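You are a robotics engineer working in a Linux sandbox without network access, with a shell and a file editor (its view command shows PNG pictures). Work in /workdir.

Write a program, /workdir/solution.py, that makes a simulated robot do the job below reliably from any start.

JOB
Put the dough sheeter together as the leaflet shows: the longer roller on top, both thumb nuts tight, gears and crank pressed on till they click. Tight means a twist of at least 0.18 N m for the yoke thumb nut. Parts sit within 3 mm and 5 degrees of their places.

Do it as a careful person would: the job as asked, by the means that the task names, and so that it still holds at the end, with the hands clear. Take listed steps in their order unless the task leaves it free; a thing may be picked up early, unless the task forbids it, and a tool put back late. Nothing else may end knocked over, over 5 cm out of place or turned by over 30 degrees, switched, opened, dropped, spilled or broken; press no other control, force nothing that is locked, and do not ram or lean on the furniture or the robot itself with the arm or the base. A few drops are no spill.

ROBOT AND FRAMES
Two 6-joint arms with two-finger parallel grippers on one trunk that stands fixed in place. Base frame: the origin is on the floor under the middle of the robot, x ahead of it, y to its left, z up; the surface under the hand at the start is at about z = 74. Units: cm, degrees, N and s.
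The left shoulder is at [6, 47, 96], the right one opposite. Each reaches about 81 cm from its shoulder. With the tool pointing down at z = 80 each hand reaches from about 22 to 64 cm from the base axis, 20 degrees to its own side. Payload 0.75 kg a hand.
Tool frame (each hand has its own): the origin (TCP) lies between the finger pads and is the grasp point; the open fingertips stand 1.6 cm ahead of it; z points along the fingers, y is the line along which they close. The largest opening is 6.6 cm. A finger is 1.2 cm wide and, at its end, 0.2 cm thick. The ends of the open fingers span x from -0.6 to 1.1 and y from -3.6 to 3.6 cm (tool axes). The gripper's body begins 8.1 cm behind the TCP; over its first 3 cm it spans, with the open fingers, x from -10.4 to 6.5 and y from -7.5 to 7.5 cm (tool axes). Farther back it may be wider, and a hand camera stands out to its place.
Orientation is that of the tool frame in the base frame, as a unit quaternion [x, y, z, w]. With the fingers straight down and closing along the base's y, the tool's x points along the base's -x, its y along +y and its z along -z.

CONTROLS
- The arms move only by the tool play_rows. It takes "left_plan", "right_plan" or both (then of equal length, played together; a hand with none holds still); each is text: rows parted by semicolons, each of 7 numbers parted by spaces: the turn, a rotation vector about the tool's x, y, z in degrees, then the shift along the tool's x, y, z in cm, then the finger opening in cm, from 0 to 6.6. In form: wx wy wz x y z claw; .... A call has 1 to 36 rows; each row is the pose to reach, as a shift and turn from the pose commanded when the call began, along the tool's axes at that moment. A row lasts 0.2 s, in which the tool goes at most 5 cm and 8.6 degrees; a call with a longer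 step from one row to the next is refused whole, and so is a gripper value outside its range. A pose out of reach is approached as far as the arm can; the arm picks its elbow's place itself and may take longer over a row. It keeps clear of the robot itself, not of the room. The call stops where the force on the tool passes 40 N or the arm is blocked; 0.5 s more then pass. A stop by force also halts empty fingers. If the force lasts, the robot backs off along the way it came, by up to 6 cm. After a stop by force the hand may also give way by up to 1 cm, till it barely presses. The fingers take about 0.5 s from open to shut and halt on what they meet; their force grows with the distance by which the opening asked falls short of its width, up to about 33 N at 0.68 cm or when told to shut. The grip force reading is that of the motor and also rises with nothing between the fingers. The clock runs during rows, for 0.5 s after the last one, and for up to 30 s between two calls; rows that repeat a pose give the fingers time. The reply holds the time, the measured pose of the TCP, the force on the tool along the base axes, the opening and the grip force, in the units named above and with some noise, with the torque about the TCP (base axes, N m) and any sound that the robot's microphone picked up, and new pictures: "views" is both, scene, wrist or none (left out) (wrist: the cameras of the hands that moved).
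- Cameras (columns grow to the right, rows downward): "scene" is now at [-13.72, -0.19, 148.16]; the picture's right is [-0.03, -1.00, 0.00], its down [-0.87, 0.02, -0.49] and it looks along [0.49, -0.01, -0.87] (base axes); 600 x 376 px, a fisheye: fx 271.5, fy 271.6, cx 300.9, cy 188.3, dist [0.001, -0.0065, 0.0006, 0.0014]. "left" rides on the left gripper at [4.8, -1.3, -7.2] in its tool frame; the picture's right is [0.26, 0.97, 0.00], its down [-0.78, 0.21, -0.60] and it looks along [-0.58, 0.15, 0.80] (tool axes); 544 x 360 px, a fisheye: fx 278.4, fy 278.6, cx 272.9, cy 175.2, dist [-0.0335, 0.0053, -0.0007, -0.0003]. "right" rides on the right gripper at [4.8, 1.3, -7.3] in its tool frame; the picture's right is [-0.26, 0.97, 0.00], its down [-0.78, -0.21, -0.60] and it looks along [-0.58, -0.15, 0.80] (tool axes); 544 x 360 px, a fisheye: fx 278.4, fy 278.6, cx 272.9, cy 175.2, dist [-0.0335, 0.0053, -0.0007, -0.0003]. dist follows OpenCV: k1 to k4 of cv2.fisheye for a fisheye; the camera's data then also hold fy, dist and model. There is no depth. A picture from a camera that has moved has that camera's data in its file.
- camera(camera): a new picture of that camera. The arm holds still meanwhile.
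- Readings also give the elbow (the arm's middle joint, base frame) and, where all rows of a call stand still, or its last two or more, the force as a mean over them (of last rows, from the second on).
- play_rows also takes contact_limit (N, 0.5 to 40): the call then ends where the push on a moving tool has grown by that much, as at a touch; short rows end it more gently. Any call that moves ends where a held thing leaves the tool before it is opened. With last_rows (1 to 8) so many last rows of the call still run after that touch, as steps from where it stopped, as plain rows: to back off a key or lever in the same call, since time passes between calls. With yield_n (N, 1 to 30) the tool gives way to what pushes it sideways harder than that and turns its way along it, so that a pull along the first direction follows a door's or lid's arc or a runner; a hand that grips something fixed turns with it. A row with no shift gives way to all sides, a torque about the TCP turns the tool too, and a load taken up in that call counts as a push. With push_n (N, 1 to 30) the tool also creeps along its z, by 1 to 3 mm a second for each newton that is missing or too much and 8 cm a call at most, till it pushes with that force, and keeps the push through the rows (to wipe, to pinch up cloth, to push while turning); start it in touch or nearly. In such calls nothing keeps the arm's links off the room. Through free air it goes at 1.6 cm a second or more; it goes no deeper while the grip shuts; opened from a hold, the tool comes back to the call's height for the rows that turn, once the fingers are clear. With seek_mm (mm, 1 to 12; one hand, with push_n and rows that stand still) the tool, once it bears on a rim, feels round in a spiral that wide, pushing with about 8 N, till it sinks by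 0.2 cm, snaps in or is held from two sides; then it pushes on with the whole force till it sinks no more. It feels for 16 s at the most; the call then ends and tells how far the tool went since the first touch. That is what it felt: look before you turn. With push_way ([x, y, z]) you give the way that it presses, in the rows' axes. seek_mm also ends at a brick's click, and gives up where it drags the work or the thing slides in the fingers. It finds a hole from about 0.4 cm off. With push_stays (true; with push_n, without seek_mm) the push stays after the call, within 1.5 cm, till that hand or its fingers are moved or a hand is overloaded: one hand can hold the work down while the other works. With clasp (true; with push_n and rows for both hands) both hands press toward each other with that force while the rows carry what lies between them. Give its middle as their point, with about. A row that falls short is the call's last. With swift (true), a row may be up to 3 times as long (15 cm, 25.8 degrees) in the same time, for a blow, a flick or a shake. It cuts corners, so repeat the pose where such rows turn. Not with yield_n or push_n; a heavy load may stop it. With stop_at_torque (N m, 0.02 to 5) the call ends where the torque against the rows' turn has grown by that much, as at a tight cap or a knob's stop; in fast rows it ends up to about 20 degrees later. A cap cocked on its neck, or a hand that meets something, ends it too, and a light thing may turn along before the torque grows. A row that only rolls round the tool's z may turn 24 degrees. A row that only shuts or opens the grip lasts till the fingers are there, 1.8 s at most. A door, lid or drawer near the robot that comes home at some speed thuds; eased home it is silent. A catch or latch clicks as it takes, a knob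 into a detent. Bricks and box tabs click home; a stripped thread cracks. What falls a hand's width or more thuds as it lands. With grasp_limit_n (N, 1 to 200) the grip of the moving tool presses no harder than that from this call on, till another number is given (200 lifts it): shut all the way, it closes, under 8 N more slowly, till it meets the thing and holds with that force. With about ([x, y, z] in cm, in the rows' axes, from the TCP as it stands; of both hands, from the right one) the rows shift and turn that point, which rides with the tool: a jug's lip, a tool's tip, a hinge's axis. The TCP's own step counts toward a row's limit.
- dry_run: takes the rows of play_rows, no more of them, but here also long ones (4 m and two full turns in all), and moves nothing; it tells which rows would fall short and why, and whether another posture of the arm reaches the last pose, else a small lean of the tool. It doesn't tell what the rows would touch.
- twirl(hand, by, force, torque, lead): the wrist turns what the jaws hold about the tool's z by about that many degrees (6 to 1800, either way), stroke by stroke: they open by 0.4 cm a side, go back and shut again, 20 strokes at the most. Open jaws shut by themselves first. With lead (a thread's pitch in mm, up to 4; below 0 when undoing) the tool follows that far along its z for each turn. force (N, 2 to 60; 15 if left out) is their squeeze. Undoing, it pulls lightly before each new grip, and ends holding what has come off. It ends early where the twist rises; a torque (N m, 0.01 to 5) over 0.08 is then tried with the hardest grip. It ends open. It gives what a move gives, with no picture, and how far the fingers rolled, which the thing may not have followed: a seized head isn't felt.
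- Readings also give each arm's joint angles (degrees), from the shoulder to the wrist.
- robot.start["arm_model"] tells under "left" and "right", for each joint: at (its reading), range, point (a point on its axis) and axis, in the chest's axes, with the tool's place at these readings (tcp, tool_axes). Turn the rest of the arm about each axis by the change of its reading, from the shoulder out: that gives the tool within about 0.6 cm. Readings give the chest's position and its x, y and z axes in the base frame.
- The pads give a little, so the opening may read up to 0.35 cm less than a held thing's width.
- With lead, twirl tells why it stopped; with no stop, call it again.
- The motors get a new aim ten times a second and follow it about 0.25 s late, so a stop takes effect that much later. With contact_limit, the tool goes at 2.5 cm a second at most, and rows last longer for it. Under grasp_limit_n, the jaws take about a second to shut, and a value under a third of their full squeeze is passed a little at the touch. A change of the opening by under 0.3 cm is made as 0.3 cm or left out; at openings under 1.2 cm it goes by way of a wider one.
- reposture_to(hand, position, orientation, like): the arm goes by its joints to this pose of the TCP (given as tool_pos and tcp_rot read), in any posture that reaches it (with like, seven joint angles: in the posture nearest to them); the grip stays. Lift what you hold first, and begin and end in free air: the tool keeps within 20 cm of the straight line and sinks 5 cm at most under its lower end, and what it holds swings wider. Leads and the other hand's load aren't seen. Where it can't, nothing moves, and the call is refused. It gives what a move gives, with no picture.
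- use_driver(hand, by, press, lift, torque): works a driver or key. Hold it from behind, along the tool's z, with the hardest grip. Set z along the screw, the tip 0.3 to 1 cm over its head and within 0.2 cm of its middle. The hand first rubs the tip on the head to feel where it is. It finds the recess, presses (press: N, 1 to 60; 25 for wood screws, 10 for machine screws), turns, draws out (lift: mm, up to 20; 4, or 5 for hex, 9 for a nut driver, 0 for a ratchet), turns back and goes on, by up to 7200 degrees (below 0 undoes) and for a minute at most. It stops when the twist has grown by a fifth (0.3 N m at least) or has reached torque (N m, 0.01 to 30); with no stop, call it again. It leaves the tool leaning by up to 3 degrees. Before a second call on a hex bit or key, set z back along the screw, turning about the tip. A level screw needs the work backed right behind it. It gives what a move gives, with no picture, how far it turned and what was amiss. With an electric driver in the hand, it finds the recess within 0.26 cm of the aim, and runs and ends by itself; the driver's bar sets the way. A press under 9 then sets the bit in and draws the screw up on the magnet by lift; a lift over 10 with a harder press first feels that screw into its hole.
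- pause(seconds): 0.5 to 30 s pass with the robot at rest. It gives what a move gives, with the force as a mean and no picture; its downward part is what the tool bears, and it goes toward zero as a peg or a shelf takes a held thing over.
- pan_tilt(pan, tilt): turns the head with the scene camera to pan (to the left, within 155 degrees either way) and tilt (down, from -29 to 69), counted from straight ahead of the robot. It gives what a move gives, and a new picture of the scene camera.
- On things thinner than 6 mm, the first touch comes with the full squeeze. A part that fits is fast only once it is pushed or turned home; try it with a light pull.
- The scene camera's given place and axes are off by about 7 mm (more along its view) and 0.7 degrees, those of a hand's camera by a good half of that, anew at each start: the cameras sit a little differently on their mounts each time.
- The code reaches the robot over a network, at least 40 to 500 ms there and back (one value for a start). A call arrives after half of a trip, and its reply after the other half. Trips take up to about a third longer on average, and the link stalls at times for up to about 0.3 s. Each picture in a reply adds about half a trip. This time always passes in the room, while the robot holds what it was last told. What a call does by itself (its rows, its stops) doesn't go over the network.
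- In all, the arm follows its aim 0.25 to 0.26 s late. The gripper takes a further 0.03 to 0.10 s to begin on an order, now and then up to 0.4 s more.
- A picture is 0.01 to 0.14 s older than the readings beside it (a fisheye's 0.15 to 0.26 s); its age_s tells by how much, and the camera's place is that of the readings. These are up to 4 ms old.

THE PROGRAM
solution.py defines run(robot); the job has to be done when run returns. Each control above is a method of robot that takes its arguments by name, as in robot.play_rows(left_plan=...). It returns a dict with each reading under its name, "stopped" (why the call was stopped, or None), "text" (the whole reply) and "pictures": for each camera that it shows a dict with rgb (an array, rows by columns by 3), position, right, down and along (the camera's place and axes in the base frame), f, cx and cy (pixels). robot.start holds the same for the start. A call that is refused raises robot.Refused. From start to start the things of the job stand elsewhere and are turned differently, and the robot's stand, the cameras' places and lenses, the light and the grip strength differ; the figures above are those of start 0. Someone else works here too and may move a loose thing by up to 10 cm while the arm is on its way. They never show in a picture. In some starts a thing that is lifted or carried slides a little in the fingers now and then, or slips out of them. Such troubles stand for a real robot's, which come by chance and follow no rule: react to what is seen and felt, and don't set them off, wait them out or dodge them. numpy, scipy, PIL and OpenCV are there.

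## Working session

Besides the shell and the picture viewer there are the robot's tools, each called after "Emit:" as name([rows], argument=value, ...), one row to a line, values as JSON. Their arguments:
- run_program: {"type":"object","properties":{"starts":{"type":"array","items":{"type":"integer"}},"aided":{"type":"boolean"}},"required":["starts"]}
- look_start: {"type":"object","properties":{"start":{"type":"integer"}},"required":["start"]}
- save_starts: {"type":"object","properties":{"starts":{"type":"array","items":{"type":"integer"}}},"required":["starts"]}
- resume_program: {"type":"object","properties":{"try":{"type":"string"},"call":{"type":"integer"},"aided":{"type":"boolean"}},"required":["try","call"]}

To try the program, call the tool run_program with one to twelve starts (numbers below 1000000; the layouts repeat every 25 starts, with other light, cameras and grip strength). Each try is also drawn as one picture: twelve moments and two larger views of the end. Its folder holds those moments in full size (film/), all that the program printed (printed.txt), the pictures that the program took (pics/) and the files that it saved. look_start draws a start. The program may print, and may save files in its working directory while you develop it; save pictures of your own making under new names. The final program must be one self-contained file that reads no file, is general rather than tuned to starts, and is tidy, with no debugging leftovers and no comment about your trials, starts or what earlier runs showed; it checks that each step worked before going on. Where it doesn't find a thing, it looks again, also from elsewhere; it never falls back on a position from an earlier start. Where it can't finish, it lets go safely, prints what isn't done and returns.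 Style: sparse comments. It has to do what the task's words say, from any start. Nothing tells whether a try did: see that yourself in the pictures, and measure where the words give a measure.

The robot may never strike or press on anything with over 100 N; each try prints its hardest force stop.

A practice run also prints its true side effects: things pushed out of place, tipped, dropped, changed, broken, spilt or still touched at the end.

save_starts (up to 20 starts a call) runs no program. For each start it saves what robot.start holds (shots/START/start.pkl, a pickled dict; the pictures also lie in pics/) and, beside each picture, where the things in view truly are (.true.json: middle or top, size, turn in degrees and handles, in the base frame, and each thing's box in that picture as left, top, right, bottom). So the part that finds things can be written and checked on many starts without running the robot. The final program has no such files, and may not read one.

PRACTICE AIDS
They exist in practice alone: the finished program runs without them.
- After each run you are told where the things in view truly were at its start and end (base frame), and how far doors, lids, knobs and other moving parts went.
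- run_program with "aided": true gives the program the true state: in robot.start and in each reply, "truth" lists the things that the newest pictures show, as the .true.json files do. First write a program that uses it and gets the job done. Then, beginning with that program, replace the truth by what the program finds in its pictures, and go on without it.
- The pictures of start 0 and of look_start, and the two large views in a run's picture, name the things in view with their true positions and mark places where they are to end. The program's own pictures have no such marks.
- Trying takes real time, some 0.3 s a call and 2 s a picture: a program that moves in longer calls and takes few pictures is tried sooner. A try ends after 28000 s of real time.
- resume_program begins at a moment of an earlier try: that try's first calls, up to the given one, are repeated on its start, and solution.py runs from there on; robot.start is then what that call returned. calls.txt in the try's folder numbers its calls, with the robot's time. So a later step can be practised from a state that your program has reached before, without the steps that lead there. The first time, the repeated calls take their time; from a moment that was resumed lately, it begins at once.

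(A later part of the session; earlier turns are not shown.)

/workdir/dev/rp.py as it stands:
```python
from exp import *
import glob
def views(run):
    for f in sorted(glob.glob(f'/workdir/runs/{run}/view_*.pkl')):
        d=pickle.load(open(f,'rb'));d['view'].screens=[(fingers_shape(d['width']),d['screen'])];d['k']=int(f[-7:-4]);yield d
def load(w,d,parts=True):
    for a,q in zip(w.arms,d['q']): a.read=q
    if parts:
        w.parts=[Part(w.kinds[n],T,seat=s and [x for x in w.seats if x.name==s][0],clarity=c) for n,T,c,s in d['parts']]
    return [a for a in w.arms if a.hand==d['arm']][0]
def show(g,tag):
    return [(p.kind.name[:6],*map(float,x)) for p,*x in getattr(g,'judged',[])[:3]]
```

```bash
cd /workdir; cat src/85_job.py src/72_plan.py
```

```text
# ---------------------------------------------------------------- the job

class Assembly(Checking):
    def pick_up(self, seat):
        """Ends with a part for the seat in a hand."""
        for attempt in range(8):
            self.look_for(self.kinds.values(), min(self.patience, 6))
            self.patience = 6 * self.complete()
            if not any(part.certain for part in self.loose(seat.kind)):
                self.look_for([seat.kind], 15)
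            plans = [(Planner(self, part).fetch(seat), part) for part in self.loose(seat.kind) if part.certain]
            if not plans:
                raise Setback(f'no {seat.kind.name} was found')
            (cost, first, second), part = min(plans, key=lambda plan: plan[0][0])
            if part.kind.colour != 'steel' and min(cost, 80) > AWKWARD + 10 * self.raked.count(seat):
                self.raked.append(seat)
                self.rake_out(part)
                continue
            if first is None:
                raise Setback(f'the {seat.kind.name} cannot be reached')
            say(seat.name, 'cost', cost, first.arm.hand, 'direct' if second.site.seat else 'relay', part.centre, 't', self.robot.t, 'call', self.robot.n)  # dbg
            ready = self.hover(part, first)
            if ready:
                return self.take(*ready)
            if not any(norm(other.centre - part.centre) > 0.8 for other in self.loose(seat.kind)):
                self.mishaps.append(first.tool)
        raise Setback(f'no {seat.kind.name} could be taken up')

    def bring(self, seat):
        """Ends with a part for the seat in a hand, just before the seat."""
        if any(part.kind is not seat.kind for part in self.held.values()):
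            self.lay_aside()
        for _ in range(8):
            if not self.held:
                self.pick_up(seat)
            (arm, part), = self.held.items()
            stance = Planner(self, part).onward(arm, seat)
            if not stance.site.seat:
                self.lay(stance)
                continue
            self.move(arm, arm.chain.joints(stance.clear), rest=2)
            view = arm.look()
            if self.check_hold(arm, view):
                return Approach(arm, part, stance, self.frame_near(view, seat), self.frame)
        raise Setback(f'the {seat.name} could not be brought to the frame')

    def put_in(self, approach):
        arm, part, seat = approach.arm, approach.part, approach.seat
        say('  short', approach.short, 'z', arm.tool[:3, 2], arm.hand)  # dbg
        part.seat, part.home = seat, shift(seat.thread * Z) @ self.frame @ approach.home
        arm.way_out = approach.tool(seat.depth + 2)
        self.mishaps.append(approach.tool(approach.short))
        approach.line_up(seat.catches[0])
        for catch in seat.catches:
            approach.feel_past(catch)
        if seat.snaps:
            approach.press_home()
        elif not seat.thread:
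            approach.lower()
        say('  down', approach.left, approach.offset, arm.reading('wrist_force'))  # dbg
        self.mishaps.pop()
        self.let_go(arm, arm.width + 0.6)
        part.pose = part.home
        if abs(arm.tool[:3, 1] @ self.frame[:3, :3] @ seat.way) > 0.15:
            arm.way_out = arm.way_out @ shift(-2.5 * Z)
            arm.slide(arm.tool @ shift(-2.5 * Z))
        arm.back_out()
        if not self.seated(part, arm):
            raise Setback(f'the {seat.name} is not down in its seat')

    def tighten(self, nut):
        home = self.frame @ nut.seat.pose
        turning = Turning(*best_stroke(self, nut, home))
        arm, above = turning.arm, shift(3 * Z) @ turning.tools[0]
        say('tighten', arm.hand, above[:3, 2], turning.angles[-1])  # dbg
        self.go(arm, arm.chain.joints(above), NUT_OPENING)
        pose = self.read_seat(arm.look(), arm, nut)
        height, most = self.shortfall(nut.seat, nut.pose if pose is None else pose), 0
        arm.way_out = above
        for _ in range(int(8 + 12 * 360 / turning.angles[-1])):
            turned, resisted = turning.run_down(height)
            height -= PITCH * turned / 360
            nut.pose = shift(max(height, 0) * Z) @ home
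            if height < (0.3 if resisted else -0.25):
                most = max(most, turning.twist_home())
            if most > TIGHT or height < -0.45:
                break
        arm.back_out()
        if most > TIGHT:
            nut.pose = home
        down, name = self.seated(nut, arm, thread=0), nut.seat.name
        if down and most < 0.15:
            nut.pose = home @ flips(1.2)[1]
            self.take_back(nut)
            raise Setback(f'the {name} spins freely and has to be turned over')
        if not (down and most > TIGHT):
            raise Setback(f'the {name} is not tight on its yoke')

    def fit(self, seat):
        if seat.name == 'red gear':
            mate = self.occupant(self.seats[self.seats.index(seat) - 1])
            phase = untwist(inverse(self.frame @ mate.seat.pose) @ mate.pose)[5]
            seat.turns = spin(Z, 18 - phase) @ turns_about(Z, 36)
        part = self.occupant(seat)
        if part and not self.seated(part):
            self.take_back(part)
        if not self.occupant(seat):
            self.put_in(self.bring(seat))
        if seat.thread:
            self.tighten(self.occupant(seat))

    def persist(self, step, *arguments, tries=7):
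        """Repeats a step until it has worked."""
        for left in reversed(range(tries)):
            try:
                self.recover()
                return step(*arguments)
            except (Setback, self.robot.Refused) as setback:
                note('SETBACK', *[a.name for a in arguments], str(setback).split(';')[0][-70:], 'call', self.robot.n)  # dbg
                if not left:
                    raise Setback(str(setback)) from None

    def assemble(self):
        if self.calibration is None:
            self.persist(self.set_up, tries=3)
        for seat in self.seats:
            if seat not in self.done:
                keep(self, f's{self.seats.index(seat)}')  # dbg
                if seat.name == 'left yoke':
                    with contextlib.suppress(Setback):
                        self.persist(self.gather, tries=3)
                self.persist(self.fit, seat)
                self.done.append(seat)

    def clear_hands(self):
        """Lays down what a hand still holds, and draws both arms back."""
        self.lay_aside()
        for arm in self.arms:
            self.park(arm)


def run(robot):
    job = Assembly(robot)
    try:
        job.assemble()
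        print('The dough sheeter is put together.')
    except Setback as setback:
        print(f'Stopped, since {setback}. Not done:', ', '.join(seat.name for seat in job.seats if seat not in job.done))
    try:
        job.persist(job.clear_hands, tries=4)
    except Setback as setback:
        print(f'The hands are not clear: {setback}.')


# ---------------------------------------------------------------- choosing arm and grip

HOVER = 5.5
RELAY_COST = 12


def posture_cost(arm, q, load=0.0):
    room = slack(q - arm.offsets)
    strains = (10 - room) / 5, (60 - q[..., 2]) / 15, (shoulder_torque(q, load) - LIFT_LIMIT + 0.5) / 0.45
    return np.where(room > 1.2, (np.maximum(0, strains) ** 2).sum(0), np.inf)


@dataclass(eq=False)
class Site:
    """Poses of a part that serve alike, each with a cost; at a seat also with the shift that takes the part clear."""
    poses: np.ndarray
    costs: np.ndarray
    seat: Seat = None
    outs: np.ndarray = None

    def exits(self, tools, i):
        """Tool poses from which to come and to which to go, the best first."""
        if self.seat:
            return [shift(self.outs[i]) @ tools]
        back = -tools[..., :3, 2]
        return [shift(far * unit(back + up * Z)) @ tools for far, up in ((HOVER, 0.3), (HOVER, 0), (HOVER, 3), (2.5, 0))]


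def table_site(kind, pose, cost=0.0):
    return Site(pose @ kind.turns, np.full(len(kind.turns), cost))


def seat_site(seat, frame, turns=None):
    turns = next(t for t in (turns, seat.turns, seat.kind.turns) if t is not None)
    shorts = np.repeat(seat.shorts, len(turns))
    outs = -(seat.depth + 3 - shorts)[:, None] * (frame[:3, :3] @ seat.way)
    return Site(frame @ products(seat.short_by(seat.shorts), turns), 1.5 * shorts, seat, outs)


@dataclass
class Stance:
    """How an arm stands at a site: the part's pose, the tool's, and the tool's when it is clear."""
    cost: float = np.inf
    arm: Arm = None
    site: Site = None
    grip: Grips = None
    pose: np.ndarray = None
    tool: np.ndarray = None
    clear: np.ndarray = None


class Planner:
    """Chooses how to take one part to its seat: straight, or by laying it down and gripping it anew."""

    def __init__(self, place, part, filled=()):
        self.place, self.part, self.kind = place, part, part.kind
        bulk = place.bulk(but=[part]) + [b.at(place.frame @ seat.pose) for seat in filled for b in seat.kind.bulk]
        self.obstacles, self.standing = Obstacles(bulk), Obstacles(bulk[1:])
        balls = hand_body(3.0).balls.reshape(-1, 4)
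        self.hull = balls[ConvexHull(balls[:, :3]).vertices]

    def clears_table(self, tools):
        return (tools[..., 2, :3] @ self.hull[:, :3].T - self.hull[:, 3]).min(-1) + tools[..., 2, 3] > TABLE

    def reach_costs(self, arm, site, grips):
        """For each pose of the site and each grip, by the joints and the table alone."""
        tools = site.poses[:, None] @ grips
        costs = np.full(tools.shape[:2], np.inf)
        above = self.clears_table(tools)
        tools, i = tools[above], np.nonzero(above)[0]
        q, there = arm.chain.joints(tools), arm.chain.joints(site.exits(tools, i)[-1])
        shunned = sum(7 * np.exp(-(norm(tools[:, :3, :3] - T[:3, :3], axis=(1, 2)) / 0.5) ** 2) * (norm((tools - T)[:, :3, 3], axis=1) < 4)
                      for T in self.place.mishaps)
        strain = posture_cost(arm, np.array([q, there]), self.kind.weight * (1.25 if site.seat else 1)).max(0)
        costs[above] = np.where(np.abs(there - q).max(-1) < 50, site.costs[i] + shunned + strain, np.inf)
        return costs

    def stance(self, arm, site, grip):
        """The best pose of the site that leaves room for the hand."""
        costs = self.reach_costs(arm, site, grip.tools[None])[:, 0]
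        body = hand_body(round(grip.widths + (0.5 if site.seat else SPARE), 1))
        order = [i for i in np.argsort(costs) if np.isfinite(costs[i])]
        tools = site.poses @ grip.tools
        best = Stance()
        for i in itertools.compress(order, self.obstacles.hand_gap(body, tools[order], 0.2) > 0.1):
            for k, clear in enumerate(site.exits(tools[i], i)):
                if costs[i] + k >= best.cost:
                    break
                way = glide(tools[i], clear, 1.0)
                q = arm.chain.joints(way)
                if slack(q - arm.offsets).min() < 1 or self.obstacles.gap(arm.chain, body, q, 0.2).min() < 0.1:
                    continue
                cost = costs[i] + k
                if not site.seat:
                    if self.kind.solid.hand_gap(body, inverse(site.poses[i]) @ glide(tools[i], clear, 0.3)[:12], 0.1).min() < 0.03:
                        cost += 10 if self.part in self.place.held.values() else np.inf
                    swept = self.standing.nearest(carry(way[1:] @ inverse(grip.tools), self.kind.outline[::5]))
                    cost += 6 * (1 - self.standing.hand_gap(body, way, 1.0).min()) ** 2 + 15 * (swept.min() < 0)
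                if cost < best.cost:
                    best = Stance(cost, arm, site, grip, site.poses[i], tools[i], clear)
        return best

    def random_tools(self, count):
        """Tool poses, in the part's axes, that have the fingertips somewhere in it."""
        rng = self.place.rng
        points = carry(self.part.pose, self.kind.outline[rng.integers(len(self.kind.outline), size=(count, 2))].mean(1))
        points[:, 2] = rng.uniform(TABLE + 0.2, np.maximum(points[:, 2], TABLE + 0.6))
        return (inverse(self.part.pose) @ shift(points) @ spin(Z, rng.uniform(0, 360, count)) @ spin(X, 180 + rng.normal(0, 12, count))
                @ spin(Y, rng.uniform(-70, 60, count)) @ shift(-TIP))

    def makeshift_grips(self, count):
        """Random grips, for a part that lies awkwardly."""
        pose = self.part.pose
        site, found = Site(pose[None], np.zeros(1)), NO_GRIPS
        for some in np.array_split(self.random_tools(count), count // 4000):
            for arm in self.place.arms:
                grips = self.kind.makeshift_grips(some[np.isfinite(self.reach_costs(arm, site, some)[0])][:400])
                grips = grips[grips.gaps(self.obstacles, pose, SPARE, 0.2) > 0.1]
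                found += grips[grips.gaps(self.kind.solid, EYE, SPARE, 0.1) > 0.05]
            if len(found) > 300:
                break
        return found[np.argsort(found.costs)[:120]]

    def relay_sites(self, count, drop=0.0):
        """Free places on the table or so high over it, mostly where both arms reach; dearer where a missing part may lie."""
        place, rng, kind, n = self.place, self.place.rng, self.kind, 60 * count
        spots = np.c_[rng.uniform([23, -45], [60, 45], (n, 2)), np.full(n, TABLE + drop)]
        far = np.max([norm(spots - arm.chain.base[:3, 3], axis=1) for arm in place.arms], 0)
        spots = spots[rng.random(n) < np.where(far < 66, 1, 0.08)]
        rests = np.array(kind.rests)[np.maximum(0, rng.integers(-2, len(kind.rests), len(spots)))]
        poses = shift(spots) @ spin(Z, rng.uniform(0, 360, len(spots))) @ rests
        points = kind.outline[::len(kind.outline) // 30]
        inner, unsure = ~fatten(~place.top, 2), fatten(place.suspicion() > 0.1, 1) & (not place.complete())
        free = (T for T in poses if self.standing.nearest(carry(T, points)).min() > 3 and place.cell_values(inner, carry(T, points)).all())
        return [table_site(kind, T, 8 * place.cell_values(unsure, carry(T, points)).mean()) for T in itertools.islice(free, count)]

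    def search(self, sites, grips, holder=None):
        """The cheapest chain of grips from the first site to the last: its cost and its first two stances.

        With a holder, the part is in that arm's hand, by the last of the grips.
        """
        arms = self.place.arms
        holds = list(itertools.product(arms, range(len(grips))))
        costs = np.array([np.concatenate([self.reach_costs(arm, site, grips.tools).min(0) for arm in arms]) for site in sites])
        fees = np.array([RELAY_COST + 0.03 * norm((site.poses[0] - sites[-1].poses[0])[:3, 3]) for site in sites[:-1]] + [0])
        costs[-1, np.tile(grips.costs, len(arms)) >= MAKESHIFT] = np.inf
        stances = {}
        if holder:
            hold = holds.index((holder, len(grips) - 1))
            costs[:, np.arange(len(holds)) % len(grips) == len(grips) - 1] += np.where(np.array(arms) == holder, 0, np.inf)
            costs[0] = np.where(np.arange(len(holds)) == hold, 0, np.inf)
            stances[0, hold] = None
        for _ in range(1500):
            ahead = np.r_[np.full(len(sites) - 1, np.inf), 0]
            for _ in range(4):
                onward = (costs + (ahead + fees)[:, None])[1:]
                totals = costs + np.tile(grips.costs, len(arms)) + onward.min(0)
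                ahead[:-1] = totals[:-1].min(1)
            if not np.isfinite(ahead[0]):
                break
            chain, at = [], 0
            while at != len(sites) - 1 and len(chain) < 8:
                hold = totals[at].argmin()
                chain += [(at, hold), (1 + onward[:, hold].argmin(), hold)]
                at = chain[-1][0]
            unchecked = [link for link in chain[:1] + chain[:0:-1] if link not in stances]
            if not unchecked:
                return ahead[0], stances[chain[0]], stances[chain[1]]
            for at, hold in unchecked:
                arm, k = holds[hold]
                stances[at, hold] = self.stance(arm, sites[at], grips[k])
                costs[at, hold] = stances[at, hold].cost
                if stances[at, hold].pose is None:
                    break
        return np.inf, None, None

    def fetch(self, seat):
        """The cost of bringing the part from the table to the seat, and how to take it up."""
        start, goal, grips = table_site(self.kind, self.part.pose), seat_site(seat, self.place.frame), self.kind.grips
        best = self.search([start, goal], grips)
        for relays, samples, good in ((60, 12000, RELAY_COST), (120, 120000, 1e3)):
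            if best[0] > good:
                found = self.search([start, *self.relay_sites(relays), goal], grips + self.makeshift_grips(samples))
                best = min(best, found, key=lambda plan: plan[0])
        return best

    def onward(self, arm, seat):
        """Where to take the part that an arm holds: to its seat, or to a place on the table."""
        firm = self.part.steady and self.kind.holds_firmly(inverse(self.part.grasp))
        held = self.part.grip(arm.width, 0 if firm else MAKESHIFT)
        goal = seat_site(seat, self.place.frame)
        stance = self.stance(arm, goal, held) if firm else Stance()
        for relays, drop in ((80, 0), (80, 0.25), (240, 0.25)):
            if stance.cost > 2 * RELAY_COST:
                found = self.search([goal, *self.relay_sites(relays, drop), goal], self.kind.grips + held[None], arm)
                if found[2]:
                    return found[2]
        return stance if stance.arm else self.aside(arm)

    def aside(self, arm):
        """Where to lay down the part that an arm holds, and be done with it. If need be it drops the last bit."""
        held = self.part.grip(arm.width)
        for drop in (0, 0.25, 0.6, 1.5):
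            stances = [self.stance(arm, site, held) for site in self.relay_sites(60, drop)]
            if any(stance.arm for stance in stances):
                return min(stances, key=lambda stance: stance.cost)
        raise Setback(f'there is no place to lay the {self.kind.name} down')
```

```bash
cd /workdir; cat src/80_handle.py src/82_nuts.py src/83_check.py; cat dev/exp.py dev/full.py
```

```text
# ---------------------------------------------------------------- taking, laying down, putting in

class Handling(Survey):
    def widest(self, part, stance):
        """The widest opening, up to a generous one, with which the hand gets to the part."""
        obstacles, way, width = self.obstacles(but=[part]), glide(stance.clear, stance.tool, 1.0), float(stance.grip.widths)
        spares = [s for s in (2.4, 1.8, 1.2) if width + s <= OPEN]
        return width + next((s for s in spares if obstacles.hand_gap(hand_body(round(width + s, 1)), way, 0.3).min() > 0.12), SPARE)

    def hover(self, part, stance):
        """Looks at a part from where its taking begins. Returns part and stance as they now are, if they still serve."""
        arm = stance.arm
        self.go(arm, arm.chain.joints(stance.clear), self.widest(part, stance))
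        found = self.observe(arm.look(), arm, part)
        say('  hover', found and untwist(inverse(shift(part.centre)) @ found.pose @ inverse(part.pose) @ shift(part.centre)), found and found.clarity, len(self.parts))  # dbg
        if found is None or norm(found.centre - part.centre) > 0.8:
            return None
        poses = found.pose @ found.kind.turns
        pose = poses[norm(poses - stance.pose, axis=(1, 2)).argmin()]
        fresh = Planner(self, found).stance(arm, Site(pose[None], np.zeros(1)), stance.grip)
        if fresh.pose is None or norm((fresh.clear - stance.clear)[:3, 3]) > 2:
            return None
        return found, fresh

    def take(self, part, stance):
        arm, opening = stance.arm, self.widest(part, stance)
        if abs(opening - arm.opening) > 0.1:
            arm.grip(opening)
        arm.way_out = stance.clear
        self.mishaps.append(stance.tool)
        arm.slide(stance.tool, pace=1.2, contact_limit=20)
        arm.settle(stance.tool, [0.15, 0.15, 0.1, 2, 2, 2], tries=3)
        say('  at part', err(arm, stance.tool), 'open', arm.opening)  # dbg
        if norm(carry(arm.tool, TIP) - carry(stance.tool, TIP)) > 0.5:
            raise Setback(f'the fingers did not get round the {part.kind.name}')
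        if stance.grip.costs >= MAKESHIFT:
            arm.grip(0, force=6)
        arm.grip(0)
        say('  width', arm.width, 'of', stance.grip.widths, 'z', arm.tool[:3, 2], arm.reading('wrist_force'))  # dbg
        if arm.width < 0.15 or abs(arm.width + 0.1 - stance.grip.widths) > (0.45 if stance.grip.costs < MAKESHIFT else 1.3):
            arm.grip(opening)
            raise Setback(f'the {part.kind.name} is not gripped as meant')
        self.mishaps.pop()
        part.seat, part.clicked = None, False
        centring = shift(-carry(inverse(arm.tool) @ stance.tool, TIP)[1] * Y)
        part.grasp, self.held[arm], arm.load = centring @ inverse(arm.tool) @ part.pose, part, part.kind.weight
        if stance.grip.widths - arm.width > 0.55:
            part.grasp = part.kind.squeezed(part.grasp, arm.width)
        if shoulder_torque(arm.chain.joints(np.array([stance.tool, stance.clear])), arm.load).max() > LIFT_LIMIT:
            self.heave(arm)
        else:
            arm.back_out(pace=1.5)
        self.check_hold(arm, arm.look())

    def heave(self, arm):
        """Lifts a load that lies too far out for the shoulder: the elbow raises it and the wrist draws it in."""
        obstacles, body = self.obstacles(), self.body(arm)
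        bent = arm.q - min(11, arm.q[2] - 21) * np.eye(6)[2]
        raised = arm.chain.joints(shift((arm.chain.links(bent)[3] - arm.chain.links(arm.q)[3])[:3, 3]) @ arm.tool)
        q = raised + self.rng.uniform([0, 0, -4, -30, 0, -30], [0, 0, 25, 30, 75, 30], (600, 6))
        q = q[slack(q) > 2]
        costs = np.maximum(shoulder_torque(q, arm.load), LIFT_LIMIT - 0.4) + 0.002 * norm(q - raised, axis=1)
        path = next((way for way in (joint_line(raised, end) for end in q[costs.argsort()])
                     if obstacles.gap(arm.chain, body, way[::-1], 1.3).min() > 1.2), [raised])
        say('  heave', arm.q, raised, path[-1], shoulder_torque(np.array([arm.q, path[-1]]), arm.load))  # dbg
        arm.follow(np.vstack([joint_line(arm.q, raised), path]), pace=1.5, rest=2)
        arm.way_out = None

    def check_hold(self, arm, view):
        """Whether the held part still sits in the fingers as it did; its grasp is brought up to date."""
        part, tips = self.held[arm], arm.tool @ shift(TIP)
        shape, expected, others = part.kind.shape, arm.tool @ part.grasp, self.scenery()
        log_view(self, view, arm, None, 'hold')  # dbg
        if arm.width < 0.15:
            raise Setback(f'the {part.kind.name} is not in the fingers')
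        firm = fit_edges([view], shape, expected, [0.05, 0.03, 0.02, 0.3, 0.3, 0.6], tips, others, (4, 3, 2))
        moves = tips @ twist(lattice(np.arange(-0.8, 0.81, 0.1), [0], np.arange(-0.3, 1.01, 0.1), [0], np.arange(-42, 43, 6), [0])) @ inverse(tips)
        fits = []
        for guess in tips @ spin(Y, np.array([0, 60, -60, 120, -120, 180])) @ inverse(tips) @ expected:
            fits += [fit_edges([view], shape, T, [0.15, 0.04, 0.15, 1, 5, 1], tips, others, (4, 3, 2))
                     for T in [guess] + rank_moves(view, shape, guess, moves, others)]
            loose = max(fits, key=lambda fit: fit.quality)
            if max(firm.quality, loose.quality) > 0.45:
                break
        slid = loose.quality > 1.2 * firm.quality
        for _ in range(3 * slid):
            loose = max(loose, fit_edges([view], shape, loose.pose, [0.3, 0.04, 0.3, 2, 5, 2], tips, others, (7, 4, 3, 2)),
                        key=lambda fit: fit.quality)
        say('  hold', 'SLID' if slid else '', untwist(inverse(tips) @ firm.pose @ inverse(expected) @ tips), 'q', firm.quality, '| loose', untwist(inverse(tips) @ loose.pose @ inverse(expected) @ tips), loose.quality)  # dbg
        part.pose, part.steady = (loose.pose, loose.quality > 0.52) if slid else (firm.pose, firm.quality > 0.35)
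        part.grasp = inverse(arm.tool) @ part.pose
        dbg('hold', view, [(shape, part.pose)], carry(tips, np.zeros(3)), 120)  # dbg
        return part.steady and not slid

    def let_go(self, arm, opening):
        part = self.held.pop(arm)
        part.pose, arm.load = arm.tool @ part.grasp, 0.0
        arm.grip(opening)

    def lay(self, stance):
        arm = stance.arm
        part = self.held[arm]
        self.move(arm, arm.chain.joints(stance.clear))
        arm.way_out = stance.clear
        arm.slide(shift(0.4 * Z) @ stance.tool, pace=1.2)
        arm.slide(shift(-0.15 * Z) @ stance.tool, pace=0.3)
        say('  laid', stance.pose[:3, 3], err(arm, stance.tool), arm.reading('wrist_force'))  # dbg
        self.let_go(arm, self.widest(part, stance) + 0.1)
        part.pose = shift((TABLE - part.kind.lowest(stance.pose)) * Z) @ stance.pose
        arm.back_out()
        self.observe(arm.look(), arm, part)

    def lay_aside(self):
        for arm, part in list(self.held.items()):
            self.lay(Planner(self, part).aside(arm))

    def give_up(self, arm):
        """Opens the hand. A part that was entering its seat is looked for there first, any other on the table."""
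        part = self.held[arm]
        self.let_go(arm, arm.width + 0.6)
        if part.seat:
            part.pose = part.home
        else:
            self.forget(part)

    def recover(self):
        """After a setback: backs out into free air. A hand that stays caught lets go."""
        for arm in self.arms:
            for attempt in range(4):
                if arm in self.held and (arm.width < 0.15 or attempt == 2):
                    self.give_up(arm)
                if arm.way_out is None:
                    break
                try:
                    arm.back_out()
                except Setback:
                    arm.resume()
            arm.way_out = None
        for part in self.held.values():
            part.seat = None

    def frame_near(self, view, seat):
        """The frame's pose as this picture has it, which makes up for what the calibration leaves."""
        about = self.frame @ shift(seat.short_by(seat.catches[0].distance)[:3, 3])
        others = [(part.kind.shape, part.pose) for part in self.parts if part.seat or part in self.held.values()]
        fit = fit_edges([view], self.frame_shape, self.frame, [0.1, 0.1, 0.03, 0.15, 0.15, 0.2], about, others, (4, 3, 2))
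        say('  frame', untwist(inverse(about) @ fit.pose @ inverse(self.frame) @ about), 'q', fit.quality, fit.support)  # dbg
        return fit.pose if fit.quality > 0.45 else self.frame


class Approach:
    """A held part on its way into a seat. Distances count back from the seat, twists are in the frame's axes."""

    def __init__(self, arm, part, stance, frame, nominal):
        self.arm, self.part, self.seat, self.frame = arm, part, stance.site.seat, frame
        planned, centre = inverse(nominal) @ stance.pose, part.kind.shape.centre
        self.short = (carry(self.seat.pose, centre) - carry(planned, centre)) @ self.seat.way
        self.home = shift(self.short * self.seat.way) @ planned
        self.origin = self.seat.pose[:3, 3]

    def tool(self, distance, sway=np.zeros(6)):
        return (self.frame @ shift(self.origin - distance * self.seat.way) @ twist(sway) @ shift(-self.origin)
                @ self.home @ inverse(self.part.grasp))

    @property
    def offset(self):
        """How the part stands off its seat, as a twist."""
        return untwist(shift(-self.origin) @ inverse(self.frame) @ self.arm.tool @ self.part.grasp @ inverse(self.home) @ shift(self.origin))

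    @property
    def left(self):
        return -self.offset[:3] @ self.seat.way

    def line_up(self, catch):
        along, before = np.abs(self.seat.way), self.tool(catch.distance + 0.4, catch.lean + np.zeros(6))
        self.arm.slide(before, pace=1.2)
        self.arm.settle(before, np.r_[0.08 + 0.17 * along, 1 - 0.2 * along], self.frame[:3, :3],
                        carry(self.part.grasp @ inverse(self.home), self.origin), tries=3)
        say('  lined up', self.offset)  # dbg

    def snags(self, catch):
        say('  feel', catch.distance, 'left', self.left, self.offset, self.arm.reading('wrist_force'))  # dbg
        return self.left > catch.distance - catch.sink

    def feel_past(self, catch):
        """Presses on. A part that snags is swayed, then drawn back and offered anew a little to one side.

        On a shaft's end it may skid sideways; it then starts farther back, so that the skid takes it over the shaft.
        """
        turn = np.radians(np.arange(0, 361, 30))
        circle, skid = np.c_[np.cos(turn), np.sin(turn), np.sin(2 * turn)] @ catch.sways, np.zeros(6)
        for aside in [np.zeros(6), *0.17 * circle[[6, 0, 3, 9]]]:
            lean = catch.lean + aside - skid
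            if aside.any() or self.left > catch.distance + 0.8:
                self.arm.slide(self.tool(catch.distance + 0.3, lean), pace=0.8, rest=int(aside.any()))
            self.arm.slide(self.tool(catch.distance - catch.press, lean), pace=0.35)
            drift = (self.offset - lean)[:3] * (self.seat.way == 0)
            lean[:3] -= np.clip(drift, -0.3, 0.3)
            for radius in (0.1, 0.18, 0.26)[:2 if aside.any() else 3]:
                if norm(drift) < 0.55 and self.snags(catch):
                    self.arm.follow(self.arm.chain.joints(self.tool(catch.distance - catch.press, lean + radius * circle)), pace=0.14)
            if not self.snags(catch):
                return
            if norm(drift) > 1 and not self.seat.snaps:
                break
            skid[:3] = 0.2 * unit(drift + 1e-9) * (self.seat.snaps and norm(drift) > 0.55)
        raise Setback(f'the {self.seat.name} does not go in')

    def lower(self):
        """Takes the part down to its seat, or to where it is dropped from."""
        goal = self.short if self.short > 0.1 else -0.25
        for more in (0, 0.4):
            self.arm.slide(self.tool(goal - more), pace=0.7)
            if self.left < self.short + 0.35:
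                return
        raise Setback(f'the {self.seat.name} does not go down')

    def press_home(self):
        """Pushes straight and ever harder until the part snaps on."""
        arm, way, trim = self.arm, self.frame[:3, :3] @ self.seat.way, np.zeros(3)
        arm.sounds.clear()
        arm.slide(self.tool(0.05), pace=0.5)
        for force in (9, 16, 21, 25, 29, 33, 37):
            if arm.heard('snap', 'click'):
                break
            felt = arm.push(force * way + trim, carry(self.frame, self.origin))
            say('  press', force, felt, self.offset, arm.sounds)  # dbg
            trim += np.clip(0.5 * (force * way - felt), -2, 2)
        arm.play([arm.slack_aim()])
        self.part.clicked = arm.heard('snap', 'click')
        if not self.part.clicked:
            raise Setback(f'the {self.seat.name} did not click')


def err(arm, goal, pt=TIP): return np.r_[carry(arm.tool, pt) - carry(goal, pt), untwist(arm.tool @ inverse(goal))[3:]]  # dbg


# ---------------------------------------------------------------- turning a nut

NUT_OPENING = 4.2
TIGHT = 0.28
STROKE_STEP = 4


def best_stroke(place, nut, home):
    """The arm that turns the nut fastest, and its tool poses round the stud, clockwise from above.

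    The fingertips stay well above the yoke, since the arm sinks a little as it turns.
    """
    obstacles, body = place.obstacles(but=[nut]), hand_body(NUT_OPENING)
    strokes = []
    for arm, tilt in itertools.product(place.arms, TILTS):
        tools = home @ spin(Z, -np.arange(0, 720, STROKE_STEP)) @ grip_poses(0.55 * Z, X, -Z, np.array([tilt]), 0.3)
        q, above = arm.chain.joints(tools), arm.chain.joints(shift(3 * Z) @ tools)
        good = np.maximum(posture_cost(arm, q), posture_cost(arm, above)) < 5
        good[1:] &= np.abs(np.diff(q, axis=0)).max(1) < 4 * STROKE_STEP
        good[good] = obstacles.gap(arm.chain, body, q[good], 0.3) > 0.15 if good.any() else []
        runs = [list(run) for ok, run in itertools.groupby(range(len(good)), good.__getitem__) if ok]
        run = max(runs, key=len, default=[])[:81 if tilt == 0 else 36]
        if len(run) > 10:
            seconds = 5 + 2 * travel(q[run][1:], q[run][:-1]).sum()
            strokes.append((seconds / len(run), arm, tools[run]))
    if not strokes:
        raise Setback('no hand can turn the thumb nut')
    return min(strokes, key=lambda stroke: stroke[0])[1:]


class Turning:
    """A hand at a nut. Angles count along its stroke."""

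    def __init__(self, arm, lowest):
        self.arm, self.lowest, self.tools = arm, lowest, lowest
        self.angles = STROKE_STEP * np.arange(len(lowest))

    def angle(self):
        middle = len(self.tools) // 2
        return self.angles[middle] - untwist(self.arm.tool @ inverse(self.tools[middle]))[5]

    def sweep(self, angle, speed, **options):
        """Turns at speed degrees a row. Tells whether something resisted."""
        steps = np.linspace(self.angle(), angle, int(abs(angle - self.angle()) / STROKE_STEP) + 2)[1:]
        path = np.column_stack([np.interp(steps, self.angles, q) for q in self.arm.chain.joints(self.tools).T])
        try:
            self.arm.follow(path, speed / 2.1, **options)
        except Stopped as stop:
            say('  ', stop)  # dbg
            return True
        return False

    def grip(self, height):
        arm = self.arm
        self.tools = shift(0.7 * np.clip(height, 0, THREAD) * Z) @ self.lowest
        if norm((arm.tool - self.tools[0])[:3, 3]) > 0.8:
            arm.slide(self.tools[0], pace=1.2)
        arm.settle(self.tools[0], [0.16, 0.16, 0.14, 1.2, 1.2, 8], tries=3)
        say('  at', err(arm, self.tools[0]))  # dbg
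        arm.grip(0)

    def release(self):
        """Opens and goes back; fingers that have slipped off the nut rise first."""
        arm = self.arm
        if arm.width < 2.2:
            arm.slide(shift(1.5 * Z) @ arm.tool)
            self.tools = shift(1.5 * Z) @ self.lowest
        arm.grip(NUT_OPENING)
        if self.sweep(0, 8, stop_at_torque=0.2):
            arm.slide(shift(1.5 * Z) @ arm.tool)

    def run_down(self, height):
        """One stroke. Returns how far it turned, and whether the nut resisted."""
        self.grip(height)
        resisted = self.arm.width > 2.2 and self.sweep(self.angles[-1], 6.5, stop_at_torque=0.12)
        turned, resisted = self.angle(), resisted or self.arm.reading('ft_torque')[2] > 0.2
        say('  turned', turned, self.arm.width, self.arm.reading('ft_torque'), self.arm.reading('wrist_force'), err(self.arm, self.tools[0])[:3], self.arm.reply['t'])  # dbg
        self.release()
        return turned, resisted

    def twist_home(self):
        """Turns on in small steps. Returns the greatest twist that the nut took."""
        self.grip(0)
        twists = []
        for angle in np.arange(6, 37, 6):
            if self.arm.width < 2.2 or self.sweep(angle, 2) or min(twists[-2:], default=0) > TIGHT:
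                break
            twists.append(self.arm.reading('ft_torque')[2])
            say('  twist', angle, self.angle(), self.arm.reading('ft_torque'), self.arm.reading('wrist_force'), self.arm.width)  # dbg
        self.release()
        return max(twists, default=0)


# ---------------------------------------------------------------- checking a seat

class Checking(Raking):
    def colour_of(self, view, arm, part, others):
        """How much of what the picture should show of a part has its colour."""
        glance = self.glance(view, arm)
        if glance is None:
            return 0
        pixels = np.argwhere(glance.silhouette(part.kind.painted, part.pose))[:, ::-1]
        pixels = pixels[view.inside(pixels)][::len(pixels) // 300 + 1]
        if not len(pixels):
            return 0
        reach = norm(part.centre - view.eye) + np.linspace(-1, 1, 100) * part.kind.shape.radius
        points = view.eye + view.rays(pixels)[:, None] * reach[:, None]
        inside = part.kind.solid.nearest(carry(inverse(part.pose), points)) < 0
        shown = inside.any(1) & ~view.hidden(points[np.arange(len(points)), inside.argmax(1)], others)
        return view.lookup(glance.shares[part.kind.colour], pixels[shown]).sum() / (shown.sum() + 5)

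    def read_seat(self, view, arm, part):
        """The pose of a part in its seat, or on the way into it, if the picture plainly shows it there."""
        seat, shape = part.seat, part.kind.shape
        log_view(self, view, arm, part, 'seated')  # dbg
        tweak = self.frame_near(view, seat) @ inverse(self.frame)
        others = [(other, tweak @ T) for other, T in self.scenery([part])]
        axes = tweak @ self.frame @ shift(seat.pose[:3, 3])
        along = np.abs(seat.way)
        turns = np.arange(-180, 180, 4) if seat.kind.name == 'crank' else np.arange(-16, 17, 4) if seat.snaps else [0]
        steps = lattice(np.arange(-0.75, seat.depth + 0.3, 0.15), turns)
        moves = axes @ twist(np.c_[-steps[:, :1] * seat.way, steps[:, 1:] * along]) @ inverse(axes)
        spread = np.r_[0.04 + 0.16 * along, 0.7 + 4 * seat.snaps * along]
        fits = [fit_edges([view], shape, T, spread, axes, others, (4, 3, 2))
                for T in [tweak @ part.pose] + rank_moves(view, shape, tweak @ part.home, moves, others)]
        fit = max(fits, key=lambda fit: fit.quality + 0.08 * (fit is fits[0]))
        colour = self.colour_of(view, arm, Part(part.kind, fit.pose), others)
        say('  seated', fit.quality, fit.support, colour, 'short', self.shortfall(seat, inverse(tweak) @ fit.pose))  # dbg
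        if fit.support > 25 and (fit.quality > 0.66 or fit.quality + colour ** 2 / 2 > 0.8):
            return inverse(tweak) @ fit.pose
        return None

    def shortfall(self, seat, pose):
        middle = seat.kind.shape.centre * (Z if seat.snaps else 1)
        return (carry(seat.pose, middle) - carry(inverse(self.frame) @ pose, middle)) @ seat.way

    def view_seat(self, part):
        """Brings a camera to where it sees much of a seated part, from the side. Returns the arm."""
        shape, others, fingers, choices = part.kind.shape, self.scenery([part]), fingers_shape(OPEN), []
        for arm in self.arms:
            for q in self.viewpoints(arm, np.tile(part.centre, (1500, 1)), (16, 26), lowest=15)[:25]:
                tool = arm.chain.tool(q)
                view = arm.lens.copy(tool @ arm.mount, None)
                view.screens = [(fingers, tool)]
                *_, rate, weights = view.edges(shape, part.pose, others)
                choices.append((np.abs(rate @ self.frame[:3, :3] @ part.seat.way) @ weights / (15 + travel(arm.q, q)), arm, q))
        if not choices:
            raise Setback(f'the {part.seat.name} cannot be looked at')
        _, arm, q = max(choices, key=lambda choice: choice[0])
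        self.go(arm, q, OPEN)
        return arm

    def seated(self, part, arm=None, thread=1):
        """Looks whether a part is down in its seat, a nut but for its thread. One that is not there at all is lost."""
        seat, stuck = part.seat, []
        for look in range(5):
            arm = arm if arm and not look else self.view_seat(part)
            pose = self.read_seat(arm.look(), arm, part)
            if pose is None:
                continue
            if part.clicked or (self.shortfall(seat, pose) < 0.38 + thread * seat.thread and not seat.snaps):
                part.pose = part.pose @ spin(Z, seat.snaps * untwist(inverse(part.pose) @ pose)[5])
                return True
            stuck.append(pose)
            if len(stuck) == 2:
                part.pose = pose
                return False
        self.forget(part)
        raise Setback(f'the {seat.name} is not in its seat')

    def take_back(self, part):
        """Draws a stuck part out again."""
        seat, planner, turns = part.seat, Planner(self, part), part.kind.turns
        out = -(seat.depth + 3 - self.shortfall(seat, part.pose)) * self.frame[:3, :3] @ seat.way
        site = Site(part.pose @ turns, np.zeros(len(turns)), seat, np.tile(out, (len(turns), 1)))
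        stance = planner.search([site, *planner.relay_sites(80), seat_site(seat, self.frame)], part.kind.grips)[1]
        if stance is None:
            raise Setback(f'the {seat.name} is stuck out of reach')
        self.go(stance.arm, stance.arm.chain.joints(stance.clear), self.widest(part, stance))
        self.take(part, stance)
from devtools import *
n_dbg=[0];n_view=[0]
def dbg(name,view,items,at,half=80):
    n_dbg[0]+=1;cv2.imwrite(f'dbg_{n_dbg[0]:03d}_{name}.png',draw(view,items,at=at,half=half,size=380))
def pack(parts): return [(p.kind.name,p.pose,p.clarity,p.seat and p.seat.name) for p in parts]
def log_view(w,view,arm,target,tag):
    n_view[0]+=1;v=copy.copy(view);v.cache={};v.screens=[];held=w.held.get(arm)
    if tag!='table' or target: lib.say(f'  [view {n_view[0]} {tag}]')
    pickle.dump(dict(view=v,tag=tag,arm=arm.hand,width=arm.width,screen=view.screens[0][1],q=[a.read for a in w.arms],parts=pack(w.parts),target=target and w.parts.index(target),held=held and (w.parts.index(held),held.grasp),n=w.robot.n),open(f'view_{n_view[0]:03d}.pkl','wb'))
def keep(w,name): save(w,name)
def fmt(a): return [np.round(x,2) if isinstance(x,(float,np.floating)) else x for x in a]
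def say(*a):
    with open('log.txt','a') as f: print(*fmt(a),file=f)
def note(*a): say(*a);print(*fmt(a),flush=True)
def hook(): lib.dbg=dbg;lib.log_view=log_view;lib.keep=keep;lib.say=say;lib.note=note
def start(robot):
    hook();return Assembly(Proxy(robot))
def job(w):
    import traceback,resource
    try: w.assemble();note('DONE')
    except Exception as e: note('FAILED',repr(e),'call',w.robot.n);say(traceback.format_exc());print(traceback.format_exc().splitlines()[-3][-90:]) if not isinstance(e,Setback) else 0
    try: w.persist(w.clear_hands,tries=4)
    except Exception as e: note('NOT CLEAR',repr(e));say(traceback.format_exc())
    note('t',w.robot.t,'cpu',round(time.process_time()),'views',n_view[0],'MB',resource.getrusage(0).ru_maxrss//1000)
def resume(path,robot):
    if robot is not None: hook()
    w=restore('/workdir/runs/'+path,robot);K=make_kinds();S=make_seats(K)
    for p in w.parts:
        p.kind=K[p.kind.name];p.seat=p.seat and [s for s in S if s.name==p.seat.name][0]
    w.done=[s for s in S if s.name in [x.name for x in getattr(w,'done',[])]]
    w.kinds,w.seats=K,S;w.raked=[]
    ys=CELLS[0,w.top.sum(0)>20,1];w.flanks=np.array([ys.min(initial=-58)-3,ys.max(initial=58)+3])
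    return w
def extra(arm): return arm.reply['text'].split('head pan')[1].split('\n')[1:]
def compare(w,P,verbose=False):
    out=[];bad=0
    off=np.median([min((p.centre-t.centre for p in w.parts if p.kind.name==t.kind.name),key=norm,default=np.zeros(3)) for t in P],0)
    for t in P:
        c=[p for p in w.parts if p.kind.name==t.kind.name and norm(p.centre-t.centre)<2.5]
        if not c: out.append(f'{t.kind.name}:MISSING');bad+=1;continue
        p=c[0];d=untwist(inverse(t.pose)@p.pose@p.kind.turns);a=norm(d[:,3:],axis=1).min();e=norm(p.centre-t.centre-off)
        if a>8 or e>.6: bad+=1
        if a>8 or e>.6 or verbose: out.append(f'{t.kind.name}:{e:.1f}/{a:.0f}/c{p.clarity:.0f}')
    out+=[f'EXTRA {p.kind.name} {p.centre[:2].round()}' for p in w.parts if not any(p.kind.name==t.kind.name and norm(p.centre-t.centre)<2.5 for t in P)]
    return f'bad {bad} off {off} '+' '.join(out)
import sys; sys.path.insert(0,'/workdir/dev')
from exp import *
def run(robot):
    job(start(robot))
```

```bash
cd /workdir; cat runs/039_start61/printed.txt | cut -c1-220; ls runs/039_start61 | grep -v -e view_ -e dbg_ | head -40; cat dev/h5.py dev/h9.py; python -m pyflakes --version; python -m pylint --version; python -m flake8 --version
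```

```text
  push yoke [24.02  3.65 74.5 ] 2.45 False ('left', array([4.2 , 0.13]), array([27.39,  3.38, 74.5 ])) call 335
  push yoke [27.3   3.43 74.5 ] 0 False None call 341
  push yoke [27.3   3.43 74.5 ] 0 False None call 341
  push yoke [27.3   3.43 74.5 ] 0 False None call 341
  push yoke [27.3   3.43 74.5 ] 0 False None call 341
SETBACK right yoke the yoke cannot be reached call 341
SETBACK right yoke the yoke cannot be reached call 341
SETBACK right yoke the yoke cannot be reached call 341
SETBACK right yoke the yoke cannot be reached call 341
SETBACK right yoke the yoke cannot be reached call 341
SETBACK right yoke the yoke cannot be reached call 341
SETBACK right yoke the yoke cannot be reached call 341
FAILED Setback('the yoke cannot be reached') call 341
t 926.1 cpu 324 views 90 MB 205
calls.txt
ck_cal.pkl
ck_s0.pkl
ck_s1.pkl
ck_s2.pkl
ck_s3.pkl
ck_s4.pkl
ck_s5.pkl
ck_s6.pkl
ck_s7.pkl
ck_s8.pkl
ck_s9.pkl
film
film.png
log.txt
pics
printed.txt
replies.txt
solution.py
from rp import *
lib.say=lambda *a:None
CASES=(('032_start4','s7','top bearing',(64,-2)),('032_start8','s9','yoke',(61,-2)),('035_start24','s9','yoke',(54,7)),('035_start23','s7','top bearing',(64,-1)),('030_start3','s1','bottom bearing',(60,9)),('035_start0','s14','crank',(57,-8)),('034_start14','s2','yoke',(64,5)),('034_start18','s1','crank',(64,-12)),('034_start18','s1','top bearing',(61,3)),('032_start21','s4','middle bearing',(55,-15)),('032_start17','s9','yoke',(23,-13)),('035_start11','s7','yoke',(24,4)),('032_start1','s2','yoke',(67,-14)),('035_start13','s4','middle bearing',(60,12)))
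def case(k):
    run,ck,name,at=CASES[k]
    w=resume(f'{run}/ck_{ck}.pkl',None);c=w.loose(w.kinds[name]);w.mishaps=[]
    return w,min(c,key=lambda p:norm(p.centre[:2]-at))
if __name__=='__main__':
  for k in eval(sys.argv[1]):
    w,p=case(k);t=time.time();pl=Planner(w,p);seat=[s for s in w.seats if s.kind is p.kind][-1]
    cost,a,b=pl.fetch(seat)
    print(k,CASES[k][0],p.kind.name,p.centre.round(1),'frame',w.frame[:2,3].round(),'yaw',round(untwist(p.pose)[5]),'ease',round(pl.ease(p.centre),3),'cost',np.round(cost),a and (a.arm.hand,round(float(a.grip.costs)),round(a.cost),a.tool[:3,2].round(1)),round(time.time()-t),'s',flush=True)
from h6 import *
ims=[]
for k in eval(sys.argv[1]):
  w,p=case(k);m=Map(w,p,10);K=w.kinds['yoke'];im=m.scene(f'{k} {p.kind.name}');seat=[s for s in w.seats if s.kind is p.kind][-1]
  for step in range(int(sys.argv[4])):
    t=time.time();pl=Pusher(w,p);t1=time.time()-t;res=[]
    for tilt in eval(sys.argv[3]):
        if tilt is None: res.append((pl.by_finger(),None,None));continue
        g=grip_poses([0,-3,0.3],np.sign(tilt)*X,-Z,np.array([tilt]))[0]
        for arm in w.arms: res.append((pl.by_rake(arm,K,inverse(g),1.8),g,tilt))
    push,g,tilt=max(res,key=lambda r:r[0].gain);txt=' '.join('%.1f'%r[0].gain for r in res);far=pl.remoteness(p.pose);cost=np.inf
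    if push.stops:
        p.pose=push.pose;cost=Planner(w,p).fetch(seat)[0];txt+=f' cost after {cost:.0f}'
        m.dots(carry(push.pose,p.kind.outline),(255,0,255))
        for T,col in zip(push.stops[1:3],((255,0,0),(0,0,255))):
            if g is not None: m.dots(carry(T@inverse(g),K.outline),col,0)
        txt+=f' {push.arm.hand} z {push.stops[1][:3,2].round(1)} rake {g is not None and (push.stops[1]@inverse(g))[:3,1].round(1)} move {(push.stops[2]-push.stops[1])[:2,3].round(1)}'
    print(k,p.kind.name,'far %.1f |'%far,txt,'%.0f/%.0f s'%(t1,time.time()-t),flush=True)
    if cost<36 or not push.stops: break
  ims.append(m.im);cv2.imwrite('../tmp/'+sys.argv[2]+'.png',tile(list(ims),4))
python3.13: No module named pyflakes
python3.13: No module named pylint
python3.13: No module named flake8
```

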